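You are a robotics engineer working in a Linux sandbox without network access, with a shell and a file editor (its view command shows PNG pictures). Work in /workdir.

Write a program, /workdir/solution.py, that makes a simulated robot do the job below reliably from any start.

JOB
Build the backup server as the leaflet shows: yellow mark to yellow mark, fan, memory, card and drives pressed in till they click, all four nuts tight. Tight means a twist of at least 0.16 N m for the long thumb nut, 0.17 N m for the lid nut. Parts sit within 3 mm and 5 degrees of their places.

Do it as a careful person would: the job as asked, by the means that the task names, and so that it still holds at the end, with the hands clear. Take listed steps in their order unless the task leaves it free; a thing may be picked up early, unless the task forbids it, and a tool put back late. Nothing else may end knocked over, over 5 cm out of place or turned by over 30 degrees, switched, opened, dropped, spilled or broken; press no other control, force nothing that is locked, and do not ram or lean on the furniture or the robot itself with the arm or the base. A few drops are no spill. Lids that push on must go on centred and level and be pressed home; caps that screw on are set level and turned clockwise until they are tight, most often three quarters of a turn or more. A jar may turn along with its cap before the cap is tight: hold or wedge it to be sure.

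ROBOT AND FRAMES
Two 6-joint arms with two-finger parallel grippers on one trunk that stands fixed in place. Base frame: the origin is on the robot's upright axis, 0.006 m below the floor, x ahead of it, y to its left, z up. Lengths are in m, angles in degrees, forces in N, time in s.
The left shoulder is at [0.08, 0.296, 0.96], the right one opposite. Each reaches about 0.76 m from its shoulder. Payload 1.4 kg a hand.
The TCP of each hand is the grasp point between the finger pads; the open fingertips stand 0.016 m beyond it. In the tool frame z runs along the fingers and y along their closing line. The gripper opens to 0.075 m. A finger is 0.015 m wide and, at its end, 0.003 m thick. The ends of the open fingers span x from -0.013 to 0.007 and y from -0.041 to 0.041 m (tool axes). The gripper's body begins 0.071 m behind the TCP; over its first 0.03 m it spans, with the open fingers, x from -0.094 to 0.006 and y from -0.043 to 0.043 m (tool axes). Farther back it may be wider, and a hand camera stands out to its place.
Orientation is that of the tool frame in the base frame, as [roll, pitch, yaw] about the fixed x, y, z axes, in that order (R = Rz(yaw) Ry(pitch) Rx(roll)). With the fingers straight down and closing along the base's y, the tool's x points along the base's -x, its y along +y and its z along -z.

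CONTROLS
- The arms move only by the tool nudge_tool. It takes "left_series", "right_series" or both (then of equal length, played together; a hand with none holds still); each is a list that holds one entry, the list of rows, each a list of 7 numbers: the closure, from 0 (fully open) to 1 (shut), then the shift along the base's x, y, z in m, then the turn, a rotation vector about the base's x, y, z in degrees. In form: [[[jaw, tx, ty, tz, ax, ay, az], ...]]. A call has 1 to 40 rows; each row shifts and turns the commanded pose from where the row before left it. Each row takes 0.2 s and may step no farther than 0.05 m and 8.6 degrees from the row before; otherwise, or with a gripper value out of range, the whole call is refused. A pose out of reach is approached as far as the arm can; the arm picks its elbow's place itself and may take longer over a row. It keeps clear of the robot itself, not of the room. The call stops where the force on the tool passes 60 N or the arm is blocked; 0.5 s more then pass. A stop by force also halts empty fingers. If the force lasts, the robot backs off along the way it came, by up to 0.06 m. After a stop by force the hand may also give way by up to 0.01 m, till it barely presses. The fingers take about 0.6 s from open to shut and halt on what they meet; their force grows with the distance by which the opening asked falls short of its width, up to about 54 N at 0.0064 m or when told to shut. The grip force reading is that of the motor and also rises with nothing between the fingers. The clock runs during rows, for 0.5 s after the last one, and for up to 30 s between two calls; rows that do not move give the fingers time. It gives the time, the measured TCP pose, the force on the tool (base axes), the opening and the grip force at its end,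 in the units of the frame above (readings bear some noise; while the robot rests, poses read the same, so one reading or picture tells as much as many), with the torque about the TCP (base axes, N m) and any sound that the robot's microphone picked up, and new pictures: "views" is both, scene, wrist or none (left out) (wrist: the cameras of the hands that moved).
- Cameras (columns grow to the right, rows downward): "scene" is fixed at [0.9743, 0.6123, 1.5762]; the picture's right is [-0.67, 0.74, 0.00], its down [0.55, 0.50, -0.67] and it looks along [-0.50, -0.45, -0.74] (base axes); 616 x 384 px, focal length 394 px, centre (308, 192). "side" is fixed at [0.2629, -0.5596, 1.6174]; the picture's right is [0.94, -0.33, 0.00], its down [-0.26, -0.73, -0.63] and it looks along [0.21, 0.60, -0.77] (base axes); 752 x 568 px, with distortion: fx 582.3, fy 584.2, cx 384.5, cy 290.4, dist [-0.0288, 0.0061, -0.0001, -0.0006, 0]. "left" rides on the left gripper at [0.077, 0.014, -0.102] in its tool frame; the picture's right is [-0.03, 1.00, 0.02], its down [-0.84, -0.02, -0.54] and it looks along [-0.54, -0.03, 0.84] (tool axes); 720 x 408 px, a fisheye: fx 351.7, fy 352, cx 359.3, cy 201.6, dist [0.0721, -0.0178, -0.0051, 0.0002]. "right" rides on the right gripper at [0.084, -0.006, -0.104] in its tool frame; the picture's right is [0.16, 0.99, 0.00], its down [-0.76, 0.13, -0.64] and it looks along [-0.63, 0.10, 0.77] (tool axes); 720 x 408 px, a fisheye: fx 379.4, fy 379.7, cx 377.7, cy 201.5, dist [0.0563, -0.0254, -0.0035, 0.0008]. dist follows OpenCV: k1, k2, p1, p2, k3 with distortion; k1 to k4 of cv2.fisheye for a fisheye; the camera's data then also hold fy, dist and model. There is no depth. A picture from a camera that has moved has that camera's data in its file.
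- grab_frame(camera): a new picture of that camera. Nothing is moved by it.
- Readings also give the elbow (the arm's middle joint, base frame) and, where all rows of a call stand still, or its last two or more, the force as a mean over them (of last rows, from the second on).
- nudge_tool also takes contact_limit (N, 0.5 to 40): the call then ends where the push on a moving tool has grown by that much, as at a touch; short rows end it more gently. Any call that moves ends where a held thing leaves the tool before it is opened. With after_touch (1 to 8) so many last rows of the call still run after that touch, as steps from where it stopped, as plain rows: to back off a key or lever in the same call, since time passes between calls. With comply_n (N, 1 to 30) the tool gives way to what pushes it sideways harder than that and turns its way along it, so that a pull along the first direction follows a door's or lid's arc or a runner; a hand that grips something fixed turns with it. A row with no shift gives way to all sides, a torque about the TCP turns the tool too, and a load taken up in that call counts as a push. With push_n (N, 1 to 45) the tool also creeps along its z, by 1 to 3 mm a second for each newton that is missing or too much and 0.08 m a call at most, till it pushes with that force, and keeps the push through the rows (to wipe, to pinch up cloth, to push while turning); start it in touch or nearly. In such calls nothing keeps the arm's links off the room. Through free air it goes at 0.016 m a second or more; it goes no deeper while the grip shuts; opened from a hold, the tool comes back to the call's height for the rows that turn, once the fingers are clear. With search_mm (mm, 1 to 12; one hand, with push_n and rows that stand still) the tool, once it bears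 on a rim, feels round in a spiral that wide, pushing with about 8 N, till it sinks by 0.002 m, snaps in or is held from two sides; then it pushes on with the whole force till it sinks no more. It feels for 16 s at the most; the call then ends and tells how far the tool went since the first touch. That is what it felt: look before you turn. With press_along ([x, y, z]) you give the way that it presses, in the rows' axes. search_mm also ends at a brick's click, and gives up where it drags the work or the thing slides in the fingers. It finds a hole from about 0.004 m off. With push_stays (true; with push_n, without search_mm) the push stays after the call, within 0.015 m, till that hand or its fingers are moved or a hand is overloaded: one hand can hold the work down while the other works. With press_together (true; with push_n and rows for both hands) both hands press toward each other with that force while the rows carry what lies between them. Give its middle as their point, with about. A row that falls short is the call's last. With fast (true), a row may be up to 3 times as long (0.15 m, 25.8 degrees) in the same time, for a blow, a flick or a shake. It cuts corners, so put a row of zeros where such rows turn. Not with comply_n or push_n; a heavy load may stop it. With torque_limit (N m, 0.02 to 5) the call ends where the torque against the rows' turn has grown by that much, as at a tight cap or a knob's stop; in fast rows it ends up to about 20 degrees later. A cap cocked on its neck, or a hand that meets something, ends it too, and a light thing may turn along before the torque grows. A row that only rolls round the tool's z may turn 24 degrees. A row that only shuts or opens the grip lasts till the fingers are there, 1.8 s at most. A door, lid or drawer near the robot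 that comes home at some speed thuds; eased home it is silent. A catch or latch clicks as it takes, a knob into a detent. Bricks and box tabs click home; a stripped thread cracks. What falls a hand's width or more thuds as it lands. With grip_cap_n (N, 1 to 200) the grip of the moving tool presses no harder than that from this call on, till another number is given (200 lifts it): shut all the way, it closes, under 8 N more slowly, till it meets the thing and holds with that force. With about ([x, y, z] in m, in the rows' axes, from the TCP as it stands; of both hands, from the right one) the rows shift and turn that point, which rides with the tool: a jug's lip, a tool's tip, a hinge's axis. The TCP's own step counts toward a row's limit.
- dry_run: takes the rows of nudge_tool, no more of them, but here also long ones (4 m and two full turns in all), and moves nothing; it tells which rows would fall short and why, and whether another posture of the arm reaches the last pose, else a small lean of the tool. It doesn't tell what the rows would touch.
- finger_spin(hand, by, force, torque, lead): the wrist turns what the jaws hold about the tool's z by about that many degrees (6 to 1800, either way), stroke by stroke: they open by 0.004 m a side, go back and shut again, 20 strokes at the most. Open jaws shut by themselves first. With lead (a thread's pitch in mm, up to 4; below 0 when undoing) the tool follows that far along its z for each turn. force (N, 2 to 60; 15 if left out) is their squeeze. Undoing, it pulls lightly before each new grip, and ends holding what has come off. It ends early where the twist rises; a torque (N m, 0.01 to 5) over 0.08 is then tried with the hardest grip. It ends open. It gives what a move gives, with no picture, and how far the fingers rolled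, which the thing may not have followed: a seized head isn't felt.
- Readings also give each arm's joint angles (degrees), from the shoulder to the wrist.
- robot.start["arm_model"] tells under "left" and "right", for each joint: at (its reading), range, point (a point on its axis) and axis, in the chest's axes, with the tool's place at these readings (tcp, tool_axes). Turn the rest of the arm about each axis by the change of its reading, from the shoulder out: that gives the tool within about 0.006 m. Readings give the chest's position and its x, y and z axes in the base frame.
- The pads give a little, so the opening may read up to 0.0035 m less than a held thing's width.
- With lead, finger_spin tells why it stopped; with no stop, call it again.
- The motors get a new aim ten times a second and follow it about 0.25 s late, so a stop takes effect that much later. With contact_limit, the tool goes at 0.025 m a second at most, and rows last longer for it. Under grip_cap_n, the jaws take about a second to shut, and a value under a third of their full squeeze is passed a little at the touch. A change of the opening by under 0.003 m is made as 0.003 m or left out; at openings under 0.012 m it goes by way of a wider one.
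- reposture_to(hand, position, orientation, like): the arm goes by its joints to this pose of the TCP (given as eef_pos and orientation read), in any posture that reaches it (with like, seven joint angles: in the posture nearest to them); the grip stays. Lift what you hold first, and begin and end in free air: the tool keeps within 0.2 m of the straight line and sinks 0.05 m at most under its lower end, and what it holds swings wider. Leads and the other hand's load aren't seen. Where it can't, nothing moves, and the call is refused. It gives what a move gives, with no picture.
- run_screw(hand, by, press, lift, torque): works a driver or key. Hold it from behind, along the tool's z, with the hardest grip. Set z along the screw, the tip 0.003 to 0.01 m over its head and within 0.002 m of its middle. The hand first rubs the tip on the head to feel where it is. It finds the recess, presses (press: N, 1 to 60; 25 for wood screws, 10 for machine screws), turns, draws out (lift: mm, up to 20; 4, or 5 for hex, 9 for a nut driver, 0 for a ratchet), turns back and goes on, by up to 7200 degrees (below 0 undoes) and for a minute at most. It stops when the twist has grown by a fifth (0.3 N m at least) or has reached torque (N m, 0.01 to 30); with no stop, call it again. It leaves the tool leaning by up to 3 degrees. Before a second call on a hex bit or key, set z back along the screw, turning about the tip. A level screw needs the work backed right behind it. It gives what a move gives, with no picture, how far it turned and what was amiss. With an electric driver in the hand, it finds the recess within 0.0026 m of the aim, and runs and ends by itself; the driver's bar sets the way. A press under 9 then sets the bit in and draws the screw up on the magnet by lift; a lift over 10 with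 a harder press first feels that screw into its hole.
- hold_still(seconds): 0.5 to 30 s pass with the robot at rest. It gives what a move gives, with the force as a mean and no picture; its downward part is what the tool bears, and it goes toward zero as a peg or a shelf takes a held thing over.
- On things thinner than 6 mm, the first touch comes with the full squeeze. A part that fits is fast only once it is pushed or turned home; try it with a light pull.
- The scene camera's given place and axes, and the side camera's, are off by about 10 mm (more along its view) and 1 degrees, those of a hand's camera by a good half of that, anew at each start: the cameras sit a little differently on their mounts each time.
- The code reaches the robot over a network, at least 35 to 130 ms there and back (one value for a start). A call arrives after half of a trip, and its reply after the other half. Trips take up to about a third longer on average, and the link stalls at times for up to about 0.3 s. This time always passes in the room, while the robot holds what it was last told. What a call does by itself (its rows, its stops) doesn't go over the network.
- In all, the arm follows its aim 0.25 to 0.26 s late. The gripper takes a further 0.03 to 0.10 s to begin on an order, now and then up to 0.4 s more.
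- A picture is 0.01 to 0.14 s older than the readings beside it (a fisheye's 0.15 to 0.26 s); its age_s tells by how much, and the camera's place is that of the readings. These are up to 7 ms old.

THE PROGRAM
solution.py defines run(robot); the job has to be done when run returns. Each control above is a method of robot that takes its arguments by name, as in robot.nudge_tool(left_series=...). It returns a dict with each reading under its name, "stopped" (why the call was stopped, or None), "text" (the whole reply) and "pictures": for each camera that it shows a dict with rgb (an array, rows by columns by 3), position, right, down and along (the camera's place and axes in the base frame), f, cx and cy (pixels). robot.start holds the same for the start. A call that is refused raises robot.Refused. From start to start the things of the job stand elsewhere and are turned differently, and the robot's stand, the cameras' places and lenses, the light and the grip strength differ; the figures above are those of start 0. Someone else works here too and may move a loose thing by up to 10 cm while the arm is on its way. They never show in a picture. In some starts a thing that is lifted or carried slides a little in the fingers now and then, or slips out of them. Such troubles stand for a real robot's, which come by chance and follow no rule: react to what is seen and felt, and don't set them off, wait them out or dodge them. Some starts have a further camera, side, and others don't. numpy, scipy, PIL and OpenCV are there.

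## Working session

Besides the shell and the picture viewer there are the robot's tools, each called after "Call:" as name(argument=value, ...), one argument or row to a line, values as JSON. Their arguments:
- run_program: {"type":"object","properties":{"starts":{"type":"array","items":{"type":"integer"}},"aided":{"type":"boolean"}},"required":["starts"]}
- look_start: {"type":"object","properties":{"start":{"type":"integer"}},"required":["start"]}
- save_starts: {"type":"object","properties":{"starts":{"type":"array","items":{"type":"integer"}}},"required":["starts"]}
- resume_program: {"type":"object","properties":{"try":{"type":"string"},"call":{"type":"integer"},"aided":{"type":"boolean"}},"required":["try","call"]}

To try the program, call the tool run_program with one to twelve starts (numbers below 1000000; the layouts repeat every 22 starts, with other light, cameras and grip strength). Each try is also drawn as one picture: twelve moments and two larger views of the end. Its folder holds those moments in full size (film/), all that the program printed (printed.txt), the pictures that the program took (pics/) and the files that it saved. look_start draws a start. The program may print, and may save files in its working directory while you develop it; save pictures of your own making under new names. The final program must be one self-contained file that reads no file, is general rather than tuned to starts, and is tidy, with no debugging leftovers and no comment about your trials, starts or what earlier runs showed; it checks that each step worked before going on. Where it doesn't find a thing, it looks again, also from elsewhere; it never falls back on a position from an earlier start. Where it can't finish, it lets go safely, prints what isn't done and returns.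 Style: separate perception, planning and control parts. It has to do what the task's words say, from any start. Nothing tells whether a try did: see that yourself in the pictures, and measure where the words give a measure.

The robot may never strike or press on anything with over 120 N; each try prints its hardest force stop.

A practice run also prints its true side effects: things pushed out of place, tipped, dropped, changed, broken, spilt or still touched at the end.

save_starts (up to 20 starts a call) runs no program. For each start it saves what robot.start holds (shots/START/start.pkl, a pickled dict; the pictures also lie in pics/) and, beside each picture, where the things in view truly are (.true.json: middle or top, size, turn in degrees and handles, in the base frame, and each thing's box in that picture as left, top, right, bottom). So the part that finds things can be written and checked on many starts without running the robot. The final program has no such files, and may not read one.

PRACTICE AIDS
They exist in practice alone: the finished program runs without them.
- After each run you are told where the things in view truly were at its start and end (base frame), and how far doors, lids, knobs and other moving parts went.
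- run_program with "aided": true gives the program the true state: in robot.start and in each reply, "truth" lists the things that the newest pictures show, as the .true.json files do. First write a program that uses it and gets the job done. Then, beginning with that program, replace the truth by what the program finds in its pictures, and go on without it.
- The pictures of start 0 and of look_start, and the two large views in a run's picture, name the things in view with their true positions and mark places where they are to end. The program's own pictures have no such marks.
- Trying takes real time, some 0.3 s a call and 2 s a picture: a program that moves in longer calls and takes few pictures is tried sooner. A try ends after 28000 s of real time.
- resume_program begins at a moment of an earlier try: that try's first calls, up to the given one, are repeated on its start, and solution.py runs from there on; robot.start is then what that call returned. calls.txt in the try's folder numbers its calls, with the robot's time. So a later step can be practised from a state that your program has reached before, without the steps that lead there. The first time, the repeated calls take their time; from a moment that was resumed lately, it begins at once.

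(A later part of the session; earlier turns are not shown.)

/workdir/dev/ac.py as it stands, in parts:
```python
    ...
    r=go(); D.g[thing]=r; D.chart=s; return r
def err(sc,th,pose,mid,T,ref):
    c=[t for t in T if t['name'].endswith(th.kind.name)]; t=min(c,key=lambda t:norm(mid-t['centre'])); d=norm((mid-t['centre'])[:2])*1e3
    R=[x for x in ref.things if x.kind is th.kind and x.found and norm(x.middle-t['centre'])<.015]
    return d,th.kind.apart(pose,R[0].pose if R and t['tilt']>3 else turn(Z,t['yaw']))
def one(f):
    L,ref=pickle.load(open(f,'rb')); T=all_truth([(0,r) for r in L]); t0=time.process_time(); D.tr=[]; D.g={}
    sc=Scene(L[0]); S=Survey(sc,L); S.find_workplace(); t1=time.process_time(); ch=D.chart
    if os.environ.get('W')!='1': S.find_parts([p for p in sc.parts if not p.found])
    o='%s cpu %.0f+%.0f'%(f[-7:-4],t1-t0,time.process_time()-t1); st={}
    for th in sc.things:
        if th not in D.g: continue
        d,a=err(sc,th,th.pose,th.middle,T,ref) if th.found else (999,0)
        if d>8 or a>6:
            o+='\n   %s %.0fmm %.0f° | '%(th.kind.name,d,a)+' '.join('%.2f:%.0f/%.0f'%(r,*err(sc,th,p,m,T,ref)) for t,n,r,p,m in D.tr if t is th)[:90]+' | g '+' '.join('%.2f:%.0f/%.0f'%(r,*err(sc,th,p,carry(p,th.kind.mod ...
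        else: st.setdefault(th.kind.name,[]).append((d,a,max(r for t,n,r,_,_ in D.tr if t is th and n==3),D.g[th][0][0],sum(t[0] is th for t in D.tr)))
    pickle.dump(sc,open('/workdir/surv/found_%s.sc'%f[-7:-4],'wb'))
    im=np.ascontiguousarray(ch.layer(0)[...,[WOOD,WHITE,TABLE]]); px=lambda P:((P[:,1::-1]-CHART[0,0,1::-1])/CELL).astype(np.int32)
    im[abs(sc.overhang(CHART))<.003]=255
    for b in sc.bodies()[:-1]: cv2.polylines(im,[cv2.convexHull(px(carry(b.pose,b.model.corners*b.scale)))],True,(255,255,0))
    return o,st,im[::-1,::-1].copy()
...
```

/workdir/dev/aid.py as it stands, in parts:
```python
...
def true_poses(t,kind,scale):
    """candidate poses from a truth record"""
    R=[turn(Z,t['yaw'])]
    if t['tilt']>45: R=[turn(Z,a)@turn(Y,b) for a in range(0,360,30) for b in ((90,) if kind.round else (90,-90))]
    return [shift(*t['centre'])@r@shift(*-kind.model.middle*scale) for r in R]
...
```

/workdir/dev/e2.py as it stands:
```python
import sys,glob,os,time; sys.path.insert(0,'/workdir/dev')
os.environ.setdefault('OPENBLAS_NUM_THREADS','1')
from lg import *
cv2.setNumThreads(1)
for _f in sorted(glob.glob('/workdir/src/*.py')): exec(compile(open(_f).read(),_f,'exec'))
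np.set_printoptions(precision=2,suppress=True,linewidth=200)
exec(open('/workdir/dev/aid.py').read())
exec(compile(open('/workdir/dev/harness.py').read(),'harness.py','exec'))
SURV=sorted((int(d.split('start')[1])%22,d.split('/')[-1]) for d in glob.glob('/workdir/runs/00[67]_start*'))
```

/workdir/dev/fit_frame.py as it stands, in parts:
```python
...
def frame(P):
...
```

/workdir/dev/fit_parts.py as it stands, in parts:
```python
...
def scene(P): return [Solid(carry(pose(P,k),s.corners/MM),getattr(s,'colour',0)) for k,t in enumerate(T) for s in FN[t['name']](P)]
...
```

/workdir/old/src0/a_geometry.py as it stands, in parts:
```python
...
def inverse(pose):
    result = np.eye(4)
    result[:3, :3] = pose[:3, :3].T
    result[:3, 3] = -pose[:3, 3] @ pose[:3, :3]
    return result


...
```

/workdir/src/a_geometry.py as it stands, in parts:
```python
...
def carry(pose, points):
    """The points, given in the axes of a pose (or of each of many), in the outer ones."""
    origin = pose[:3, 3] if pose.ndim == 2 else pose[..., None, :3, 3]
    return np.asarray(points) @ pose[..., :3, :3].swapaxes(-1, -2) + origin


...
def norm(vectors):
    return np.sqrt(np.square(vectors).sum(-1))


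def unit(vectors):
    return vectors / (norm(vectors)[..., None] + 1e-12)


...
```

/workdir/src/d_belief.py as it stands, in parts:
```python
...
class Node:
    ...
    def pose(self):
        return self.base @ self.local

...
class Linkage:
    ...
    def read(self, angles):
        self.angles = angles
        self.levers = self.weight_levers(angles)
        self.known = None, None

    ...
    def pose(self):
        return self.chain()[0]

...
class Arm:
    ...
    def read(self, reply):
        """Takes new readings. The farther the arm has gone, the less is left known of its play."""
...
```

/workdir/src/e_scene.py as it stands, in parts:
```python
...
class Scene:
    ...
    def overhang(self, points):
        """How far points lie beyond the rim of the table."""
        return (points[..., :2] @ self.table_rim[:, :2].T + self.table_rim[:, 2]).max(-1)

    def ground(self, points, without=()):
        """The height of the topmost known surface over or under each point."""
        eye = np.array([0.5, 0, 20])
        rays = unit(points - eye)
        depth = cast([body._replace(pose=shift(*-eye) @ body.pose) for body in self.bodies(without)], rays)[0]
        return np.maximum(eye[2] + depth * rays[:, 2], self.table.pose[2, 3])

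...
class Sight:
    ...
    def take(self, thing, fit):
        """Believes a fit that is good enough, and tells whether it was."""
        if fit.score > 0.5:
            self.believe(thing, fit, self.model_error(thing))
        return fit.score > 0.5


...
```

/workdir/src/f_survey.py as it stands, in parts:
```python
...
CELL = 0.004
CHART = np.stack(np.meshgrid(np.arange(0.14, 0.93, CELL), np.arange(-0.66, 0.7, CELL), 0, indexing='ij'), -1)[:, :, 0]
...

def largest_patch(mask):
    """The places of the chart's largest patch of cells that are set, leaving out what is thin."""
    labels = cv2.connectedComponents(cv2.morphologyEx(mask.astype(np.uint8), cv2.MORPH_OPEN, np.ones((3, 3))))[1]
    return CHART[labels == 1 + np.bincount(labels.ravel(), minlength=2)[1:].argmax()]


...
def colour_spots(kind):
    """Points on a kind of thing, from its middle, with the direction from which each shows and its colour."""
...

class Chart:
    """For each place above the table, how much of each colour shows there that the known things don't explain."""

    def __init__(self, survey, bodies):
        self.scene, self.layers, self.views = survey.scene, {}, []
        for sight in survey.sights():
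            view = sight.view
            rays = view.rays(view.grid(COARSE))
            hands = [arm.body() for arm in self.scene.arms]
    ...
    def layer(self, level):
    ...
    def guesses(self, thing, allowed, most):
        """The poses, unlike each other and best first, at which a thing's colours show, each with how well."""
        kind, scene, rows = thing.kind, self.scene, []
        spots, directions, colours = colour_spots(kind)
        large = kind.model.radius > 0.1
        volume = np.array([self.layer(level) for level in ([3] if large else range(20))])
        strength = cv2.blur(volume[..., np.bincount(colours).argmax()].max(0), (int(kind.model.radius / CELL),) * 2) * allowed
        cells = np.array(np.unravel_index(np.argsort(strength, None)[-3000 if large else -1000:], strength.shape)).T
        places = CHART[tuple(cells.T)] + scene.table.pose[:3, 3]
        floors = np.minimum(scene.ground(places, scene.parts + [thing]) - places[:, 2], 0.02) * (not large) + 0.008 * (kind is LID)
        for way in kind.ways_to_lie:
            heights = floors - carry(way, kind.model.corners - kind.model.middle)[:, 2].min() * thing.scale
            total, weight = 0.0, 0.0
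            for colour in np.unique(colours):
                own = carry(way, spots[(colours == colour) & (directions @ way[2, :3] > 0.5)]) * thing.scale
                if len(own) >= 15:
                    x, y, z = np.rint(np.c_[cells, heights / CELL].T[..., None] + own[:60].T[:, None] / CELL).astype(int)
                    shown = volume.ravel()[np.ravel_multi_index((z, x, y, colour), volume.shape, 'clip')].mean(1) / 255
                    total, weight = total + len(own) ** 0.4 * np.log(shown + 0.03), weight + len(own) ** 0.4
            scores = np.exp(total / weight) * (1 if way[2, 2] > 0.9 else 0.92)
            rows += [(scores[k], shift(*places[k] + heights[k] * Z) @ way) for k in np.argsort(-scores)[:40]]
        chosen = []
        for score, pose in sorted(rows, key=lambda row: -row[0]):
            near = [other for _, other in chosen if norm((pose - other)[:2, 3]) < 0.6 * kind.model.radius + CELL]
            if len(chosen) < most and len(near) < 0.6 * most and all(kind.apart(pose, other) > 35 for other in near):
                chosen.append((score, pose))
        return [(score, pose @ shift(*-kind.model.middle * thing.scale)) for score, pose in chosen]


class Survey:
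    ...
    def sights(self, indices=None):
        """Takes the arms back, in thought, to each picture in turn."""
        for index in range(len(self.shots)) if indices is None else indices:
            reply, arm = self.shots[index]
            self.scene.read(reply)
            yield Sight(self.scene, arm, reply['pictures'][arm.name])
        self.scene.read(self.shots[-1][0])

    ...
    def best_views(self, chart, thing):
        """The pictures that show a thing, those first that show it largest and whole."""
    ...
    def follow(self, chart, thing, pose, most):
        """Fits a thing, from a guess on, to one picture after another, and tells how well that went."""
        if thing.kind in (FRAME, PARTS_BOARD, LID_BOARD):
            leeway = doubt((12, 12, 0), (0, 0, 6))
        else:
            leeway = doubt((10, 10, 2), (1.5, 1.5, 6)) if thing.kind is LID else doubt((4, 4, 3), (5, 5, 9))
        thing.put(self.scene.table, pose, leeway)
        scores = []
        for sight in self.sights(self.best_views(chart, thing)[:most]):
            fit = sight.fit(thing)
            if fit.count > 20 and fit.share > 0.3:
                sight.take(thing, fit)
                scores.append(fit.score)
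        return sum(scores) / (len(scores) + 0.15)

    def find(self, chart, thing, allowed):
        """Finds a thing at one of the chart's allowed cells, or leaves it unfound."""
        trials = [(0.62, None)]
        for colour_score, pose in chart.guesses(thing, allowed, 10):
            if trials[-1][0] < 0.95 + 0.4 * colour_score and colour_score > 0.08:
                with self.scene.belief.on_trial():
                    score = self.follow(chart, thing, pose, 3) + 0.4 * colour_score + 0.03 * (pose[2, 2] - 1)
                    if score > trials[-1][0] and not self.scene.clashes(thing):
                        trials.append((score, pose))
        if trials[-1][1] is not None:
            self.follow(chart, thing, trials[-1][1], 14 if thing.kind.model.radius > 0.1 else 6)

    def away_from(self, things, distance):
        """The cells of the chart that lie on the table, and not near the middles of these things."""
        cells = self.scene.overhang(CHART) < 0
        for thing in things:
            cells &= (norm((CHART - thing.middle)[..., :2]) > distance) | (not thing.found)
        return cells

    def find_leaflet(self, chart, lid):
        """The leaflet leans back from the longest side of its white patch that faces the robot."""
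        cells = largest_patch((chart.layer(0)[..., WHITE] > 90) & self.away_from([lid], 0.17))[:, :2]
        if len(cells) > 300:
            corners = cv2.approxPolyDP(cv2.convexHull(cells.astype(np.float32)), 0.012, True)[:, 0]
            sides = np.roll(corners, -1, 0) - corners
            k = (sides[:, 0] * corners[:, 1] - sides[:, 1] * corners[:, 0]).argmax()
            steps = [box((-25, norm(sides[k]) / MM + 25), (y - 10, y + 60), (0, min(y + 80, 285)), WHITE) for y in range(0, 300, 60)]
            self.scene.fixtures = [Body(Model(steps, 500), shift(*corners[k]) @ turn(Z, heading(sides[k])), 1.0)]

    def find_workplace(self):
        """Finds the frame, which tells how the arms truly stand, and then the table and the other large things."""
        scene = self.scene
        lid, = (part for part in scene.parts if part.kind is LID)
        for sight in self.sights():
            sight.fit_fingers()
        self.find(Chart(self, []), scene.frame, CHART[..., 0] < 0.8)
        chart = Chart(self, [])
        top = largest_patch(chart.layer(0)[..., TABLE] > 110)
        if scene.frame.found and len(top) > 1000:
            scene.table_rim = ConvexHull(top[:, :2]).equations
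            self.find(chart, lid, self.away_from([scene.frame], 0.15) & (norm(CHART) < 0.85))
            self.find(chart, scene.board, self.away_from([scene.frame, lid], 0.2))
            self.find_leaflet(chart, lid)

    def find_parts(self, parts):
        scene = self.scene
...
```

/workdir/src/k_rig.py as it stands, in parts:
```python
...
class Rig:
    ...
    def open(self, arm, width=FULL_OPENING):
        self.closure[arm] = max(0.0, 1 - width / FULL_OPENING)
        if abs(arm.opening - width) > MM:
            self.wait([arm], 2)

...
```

View /workdir/v/a.png

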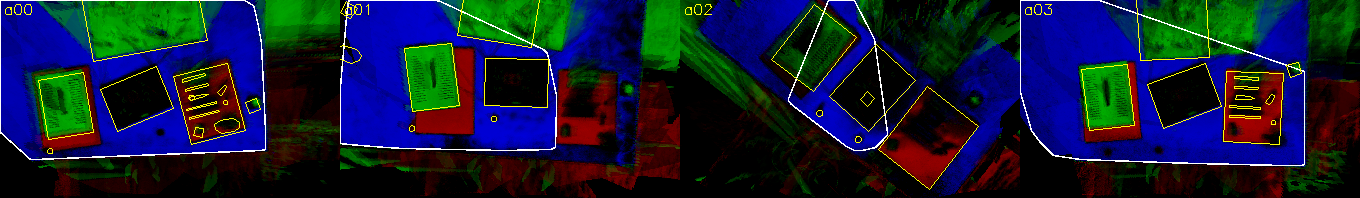

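```bash
cd /workdir/dev; python - <<'E'
p='/workdir/src/f_survey.py'; s=open(p).read()
s=s.replace('''def largest_patch(mask):
    """The places of the chart's largest patch of cells that are set, leaving out what is thin."""
    labels = cv2.connectedComponents(cv2.morphologyEx(mask.astype(np.uint8), cv2.MORPH_OPEN, np.ones((3, 3))))[1]
    return CHART[labels == 1 + np.bincount(labels.ravel(), minlength=2)[1:].argmax()]
''','''def large_patches(mask, share):
    """The places (x, y) of the chart's patches of set cells that have that share of the largest one's size."""
    labels = cv2.connectedComponents(cv2.morphologyEx(mask.astype(np.uint8), cv2.MORPH_OPEN, np.ones((3, 3))))[1]
    sizes = np.bincount(labels.ravel(), labels.ravel() > 0)
    return CHART[sizes[labels] >= max(share * sizes.max(), 1)][:, :2]
''')
s=s.replace("largest_patch((chart.layer(0)[..., WHITE] > 90) & self.away_from([lid], 0.17))[:, :2]","large_patches((chart.layer(0)[..., WHITE] > 90) & self.away_from([lid], 0.17), 1)")
s=s.replace("largest_patch(chart.layer(0)[..., TABLE] > 110)","large_patches(chart.layer(0)[..., TABLE] > 110, 0.03)").replace("top[:, :2]","top")
s=s.replace('''        strength = cv2.blur(volume[..., np.bincount(colours).argmax()].max(0), (int(kind.model.radius / CELL),) * 2) * allowed
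        cells = np.array(np.unravel_index(np.argsort(strength, None)[-3000 if large else -1000:], strength.shape)).T
''','''        cells = likely_cells(kind, volume.max(0), allowed & (norm(abs(CHART) - scene.arms[0].linkage.root * (1, 1, 0)) < 0.78))
''')
s=s.replace('''class Chart:''','''def likely_cells(kind, evidence, allowed):
    """The cells round the few places where a kind's colours gather in a patch of its size."""
    colours, counts = np.unique(colour_spots(kind)[2], return_counts=True)
    size, evidence = 0.35 * kind.model.radius / CELL, evidence[..., colours].astype(np.float32)
    inner, outer = (np.atleast_3d(cv2.GaussianBlur(evidence, (0, 0), k * size)) for k in (1, 3))
    strength = np.exp(np.log(np.maximum(inner - 0.7 * outer, 1)) @ unit(np.sqrt(counts))) * allowed
    cells = np.zeros_like(allowed)
    for _ in range(6):
        apart = norm(CHART - CHART[np.unravel_index(strength.argmax(), strength.shape)])
        cells |= apart < min(CELL * (size + 2), 0.05)
        strength *= apart > CELL * (1.5 * size + 3)
    return np.argwhere(cells)


class Chart:''')
s=s.replace('''            self.find(chart, lid, self.away_from([scene.frame], 0.15) & (norm(CHART) < 0.85))
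            self.find(chart, scene.board, self.away_from([scene.frame, lid], 0.2))
''','''            self.find(chart, lid, self.away_from([scene.frame], 0.15))
            self.find(chart, scene.board, self.away_from([scene.frame, lid], 0.2))
            chart.layer(3)[..., WOOD] |= chart.layer(3)[..., WHITE] // 2
            self.find(chart, scene.lid_board, norm((CHART - lid.middle)[..., :2]) < 0.12)
''')
s=s.replace("(len(scores) + 0.15)","(len(scores) + 0.3)").replace("(0.62, None)","(0.6, None)").replace("< 0.95 + 0.4","< 0.85 + 0.4")
open(p,'w').write(s)
s=open('ac.py').read()
s=s.replace("def err(sc,th,pose,mid,T,ref):\n","def err(sc,th,pose,mid,T,ref):\n    G=true_poses([t for t in T if t['name']=='server frame'][0],FRAME,1)[0]@inverse(sc.frame.pose); pose=G@pose; mid=carry(G,mid)\n")
s=s.replace("if d>8 or a>6:","if d>12 or a>9:").replace("[:90]","[:50]").replace("[:4])","[:3])").replace("<.015]","<.025]")
open('ac.py','w').write(s)
E
rm -f ../v/a.png; time python ac.py 'a0[0-7]' | head -30
```

```text
a00 cpu 3+17
   server frame 999mm 0° | 0.48:559/66 0.10:546/105 0.18:535/165 0.13:545/15  | g 0.24:561/60 0.23:546/105 0.23:535/165
   processor 547mm 180° | 0.25:543/180 0.24:547/180 0.37:547/180 0.26:536/18 | g 0.82:543/180 0.82:547/180 0.82:547/180
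   heat sink 277mm 25° | 0.33:375/29 0.30:380/46 0.68:279/25 0.55:706/95 0. | g 0.61:375/29 0.60:380/46 0.58:273/16
   long thumb nut 999mm 0° | 0.29:606/90 0.33:608/90 0.03:568/0 0.13:608/90 0.0 | g 0.76:608/90 0.74:606/90 0.72:568/0
   long thumb nut 999mm 0° | 0.29:606/90 0.33:608/90 0.03:568/0 0.13:608/90 0.0 | g 0.76:608/90 0.74:606/90 0.72:568/0
   processor fan 386mm 161° | 0.43:373/180 0.32:376/180 0.29:368/180 0.33:370/18 | g 0.78:373/180 0.77:376/180 0.66:368/180
   memory module 246mm 65° | 0.57:249/65 0.28:259/142 0.32:240/105 0.42:290/105 | g 0.28:251/67 0.25:259/142 0.25:241/105
   memory module 999mm 0° | 0.62:249/66 0.41:291/107 0.27:264/157 0.29:257/119 | g 0.28:251/67 0.25:293/97 0.25:264/157
   network card 999mm 0° | 0.21:409/8 0.24:408/143 0.48:315/67 0.16:419/67 0. | g 0.33:409/8 0.30:410/143 0.30:315/53
   backup drive 999mm 0° | 0.35:650/67 0.21:647/53 0.23:645/7 0.31:677/52 0.3 | g 0.42:650/67 0.42:647/53 0.42:645/7
   backup drive 999mm 0° | 0.35:650/67 0.21:647/53 0.23:645/7 0.31:677/52 0.3 | g 0.42:650/67 0.42:647/53 0.42:645/7
   server lid 837mm 66° | 0.87:863/66 0.87:863/66 | g 0.44:863/62 0.41:883/73 0.39:858/17
   lid nut 515mm 3° | 0.58:519/2 0.52:520/177 0.43:504/107 0.40:511/90 0 | g 0.67:511/0 0.63:511/180 0.62:507/90
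   lid nut 529mm 91° | 0.18:506/0 0.19:511/180 0.35:517/88 0.24:507/90 0. | g 0.67:506/0 0.63:511/180 0.62:507/90
a01 cpu 6+17
   parts board 999mm 0° | 0.30:568/1 0.09:542/59 0.22:59/74 0.08:84/29 0.09: | g 0.31:551/16 0.31:542/59 0.31:59/74
   lid board 999mm 0° | 0.15:37/60 0.39:27/0 0.23:77/75 | g 0.40:37/60 0.40:29/15 0.36:77/75
   heat sink 1098mm 28° | 0.54:1095/168 0.39:1084/180 0.37:1095/180 0.40:112 | g 0.60:1100/180 0.59:1084/180 0.54:1095/180
   long thumb nut 999mm 0° | 0.17:128/90 0.08:144/90 0.22:148/0 0.17:148/180 0. | g 0.42:129/90 0.42:143/90 0.42:148/0
   long thumb nut 999mm 0° | 0.17:128/90 0.08:144/90 0.22:148/0 0.17:148/180 0. | g 0.42:129/90 0.42:143/90 0.42:148/0
   processor fan 205mm 82° | 0.36:185/90 0.00:169/5 0.00:163/180 0.00:162/10 0. | g 0.35:185/90 0.32:169/5 0.32:163/180
   lid nut 322mm 4° | 0.34:312/0 0.71:318/96 0.27:308/90 0.21:308/90 0.0 | g 0.78:312/0 0.73:309/90 0.73:308/90
   lid nut 999mm 0° | 0.00:312/0 0.54:319/86 0.19:308/90 0.44:318/90 0.4 | g 0.78:312/0 0.73:309/90 0.73:308/90
a02 cpu 5+17
   parts board 999mm 0° | 0.40:75/1 0.08:125/53 0.08:67/67 0.07:69/37 | g 0.31:98/8 0.28:125/53 0.28:67/67
   lid board 988mm 82° | 0.40:971/9 0.61:989/82 0.05:999/45 0.11:52/15 0.07 | g 0.16:975/15 0.15:988/90 0.15:999/45
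   backup drive 999mm 0° | 0.38:441/57 0.08:300/38 0.23:420/7 0.31:411/38 0.2 | g 0.35:425/52 0.31:300/38 0.31:420/7
   backup drive 999mm 0° | 0.38:441/57 0.08:300/38 0.23:420/7 0.31:411/38 0.2 | g 0.35:425/52 0.31:300/38 0.31:420/7
   lid nut 269mm 4° | 0.42:267/9 0.09:257/90 0.01:245/0 0.19:258/90 0.00 | g 0.62:258/0 0.59:257/90 0.59:245/0Traceback (most recent call last):
  File "/workdir/dev/ac.py", line 36, in <module>
    print(o,end='\n' if '\n' in o else '; ',flush=True); ims.append(im)
    ~~~~~^^^^^^^^^^^^^^^^^^^^^^^^^^^^^^^^^^^^^^^^^^^^^^
BrokenPipeError: [Errno 32] Broken pipe
Exception ignored on flushing sys.stdout:
BrokenPipeError: [Errno 32] Broken pipe

real	0m46.648s
user	1m30.760s
sys	0m0.602s
```

```bash
cd /workdir/dev; python - <<'E'
p='/workdir/src/f_survey.py'; s=open(p).read()
s=s.replace('''        scores = []
        for sight in self.sights(self.best_views(chart, thing)[:most]):
            fit = sight.fit(thing)
            if fit.count > 20 and fit.share > 0.3:
                sight.take(thing, fit)
                scores.append(fit.score)
        return sum(scores) / (len(scores) + 0.3)
''','''        scores = dict.fromkeys(self.best_views(chart, thing)[:most], 0.0)
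        left, bar = list(scores), 0.78
        while left and bar > 0.49:
            for sight, index in zip(self.sights(tuple(left)), tuple(left)):
                fit = sight.fit(thing)
                scores[index] = fit.score * (fit.count > 20 and fit.share > 0.3)
                if scores[index] > bar and sight.take(thing, fit):
                    left.remove(index)
            bar = min(bar - 0.09, max(scores.values()) - 0.01)
        return sum(sorted(scores.values())[-3:]) / np.clip(np.count_nonzero(list(scores.values())) + 0.4, 1, 3)
''')
s=s.replace('''            self.find(chart, scene.board, self.away_from([scene.frame, lid], 0.2))
            chart.layer(3)[..., WOOD] |= chart.layer(3)[..., WHITE] // 2
            self.find(chart, scene.lid_board, norm((CHART - lid.middle)[..., :2]) < 0.12)
            self.find_leaflet(chart, lid)
''','''            self.find_leaflet(chart, lid)
            self.find_boards(chart, lid)
''')
s=s.replace('''    def find_workplace(self):''','''    def find_boards(self, chart, lid):
        """The boards are half hidden, so whatever else covers the table counts as wood."""
        scene, layer = self.scene, chart.layer(3)
        bare = scene.ground(CHART.reshape(-1, 3) + scene.table.pose[:3, 3], [lid]) < scene.table.pose[2, 3] + MM
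        layer[..., WOOD] = (layer[..., WOOD] // 3 + 170 * (layer[..., TABLE] < 70)) * bare.reshape(layer.shape[:2])
        layer[scene.overhang(CHART) > 0] = 0
        self.find(chart, scene.board, self.away_from([scene.frame, lid], 0.2))
        self.find(chart, scene.lid_board, norm((CHART - lid.middle)[..., :2]) < 0.12)

    def find_workplace(self):''')
s=s.replace('''    for _ in range(6):
        apart''','''    while strength.max() > 0.3 * best and cells.sum() < 2500:
        apart''').replace("    cells = np.zeros_like(allowed)\n","    cells, best = np.zeros_like(allowed), strength.max()\n")
open(p,'w').write(s)
E
rm -f ../v/a.png; time W=1 python ac.py '*' > /tmp/o.txt; head -40 /tmp/o.txt
```

```text
a00 cpu 6+0
   lid board 999mm 0° | 0.74:6/0 0.04:33/37 0.08:46/53 0.00:54/82 | g 0.73:23/8 0.65:33/37 0.65:46/53
a01 cpu 8+0
   parts board 558mm 90° | 0.29:579/13 0.09:534/58 0.16:558/32 0.55:537/90 0. | g 0.72:579/13 0.71:534/58 0.69:558/32
   lid board 999mm 0° | 0.50:4/0 0.19:39/59 0.19:35/46 | g 0.77:28/1 0.74:39/59 0.70:35/46
a02 cpu 7+0
   lid board 999mm 0° | 0.88:4/1 0.05:23/44 0.06:44/46 0.00:52/89 0.33:76/ | g 0.70:10/1 0.66:23/44 0.62:44/46
a03 cpu 7+0
   lid board 999mm 0° | 0.74:10/0 0.12:38/65 0.06:41/40 | g 0.72:21/5 0.65:38/65 0.64:41/40
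a04 cpu 7+0
   parts board 43mm 89° | 0.16:9/19 0.59:43/89 0.13:22/56 0.67:43/89 | g 0.75:9/19 0.72:25/79 0.71:22/56
   lid board 999mm 0° | 0.63:15/0 0.00:40/87 0.13:43/42 0.08:16/48 | g 0.75:9/3 0.73:40/87 0.70:43/42
a05 cpu 6+0
   lid board 999mm 0° | 0.66:7/0 0.06:30/45 0.14:24/60 | g 0.72:13/0 0.66:30/45 0.64:24/60
a06 cpu 6+0
   lid board 999mm 0° | 0.00:15/14 0.09:26/61 0.06:39/59 | g 0.74:15/14 0.73:26/61 0.67:39/59
a07 cpu 6+0
   parts board 999mm 0° | 0.23:658/16 0.06:637/76 0.09:575/44 | g 0.55:658/16 0.53:637/76 0.49:575/44
   lid board 999mm 0° | 0.32:51/3 0.02:57/42 0.11:18/48 0.42:60/90 0.00:69 | g 0.73:51/3 0.66:57/42 0.66:18/48
a08 cpu 6+0
   parts board 999mm 0° | 0.26:589/7 0.07:539/38 0.06:507/67 0.05:671/38 0.2 | g 0.51:589/7 0.47:539/38 0.45:507/67
   lid board 999mm 0° | 0.23:15/0 0.06:34/60 0.05:50/45 | g 0.70:15/0 0.63:34/60 0.61:50/45
a09 cpu 6+0
   parts board 999mm 0° | 0.07:560/66 0.09:582/9 0.21:552/69 | g 0.62:560/66 0.58:582/9 0.54:552/69
   lid board 999mm 0° | 0.00:25/8 0.09:70/37 0.09:32/53 0.35:47/82 | g 0.71:25/8 0.68:70/37 0.65:32/53
a10 cpu 7+0
   lid board 999mm 0° | 0.98:2/0 0.27:34/49 0.06:31/41 0.58:73/90 | g 0.71:26/4 0.63:34/49 0.62:31/41
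a11 cpu 3+0
   server frame 999mm 0° | 0.16:545/120 0.33:565/60 0.14:548/135 0.17:573/45  | g 0.25:545/120 0.24:565/60 0.20:548/135
a12 cpu 7+0
   lid board 999mm 0° | 0.00:17/1 0.05:29/46 0.47:78/90 0.06:34/44 | g 0.71:17/1 0.67:29/46 0.65:61/89
a13 cpu 6+0
   parts board 999mm 0° | 0.32:626/4 0.10:591/56 0.13:604/64 | g 0.56:626/4 0.54:591/56 0.50:604/64
   lid board 999mm 0° | 0.81:13/0 0.12:50/44 0.09:56/46 0.38:78/90 | g 0.72:26/1 0.65:50/44 0.63:56/46
a14 cpu 6+0
   lid board 999mm 0° | 0.00:25/9 0.10:37/36 0.29:61/81 0.12:87/54 | g 0.71:25/9 0.67:37/36 0.64:61/81
a15 cpu 6+0
   parts board 999mm 0° | 0.06:584/69 0.06:541/51 0.07:541/21 0.02:591/24 0. | g 0.61:584/69 0.61:541/51 0.61:541/21
   lid board 999mm 0° | 0.81:6/0 0.07:47/40 0.00:28/85 0.09:57/50 | g 0.72:9/5 0.69:47/40 0.68:28/85
a16 cpu 5+0
real	1m32.908s
user	2m59.096s
sys	0m0.926s
```

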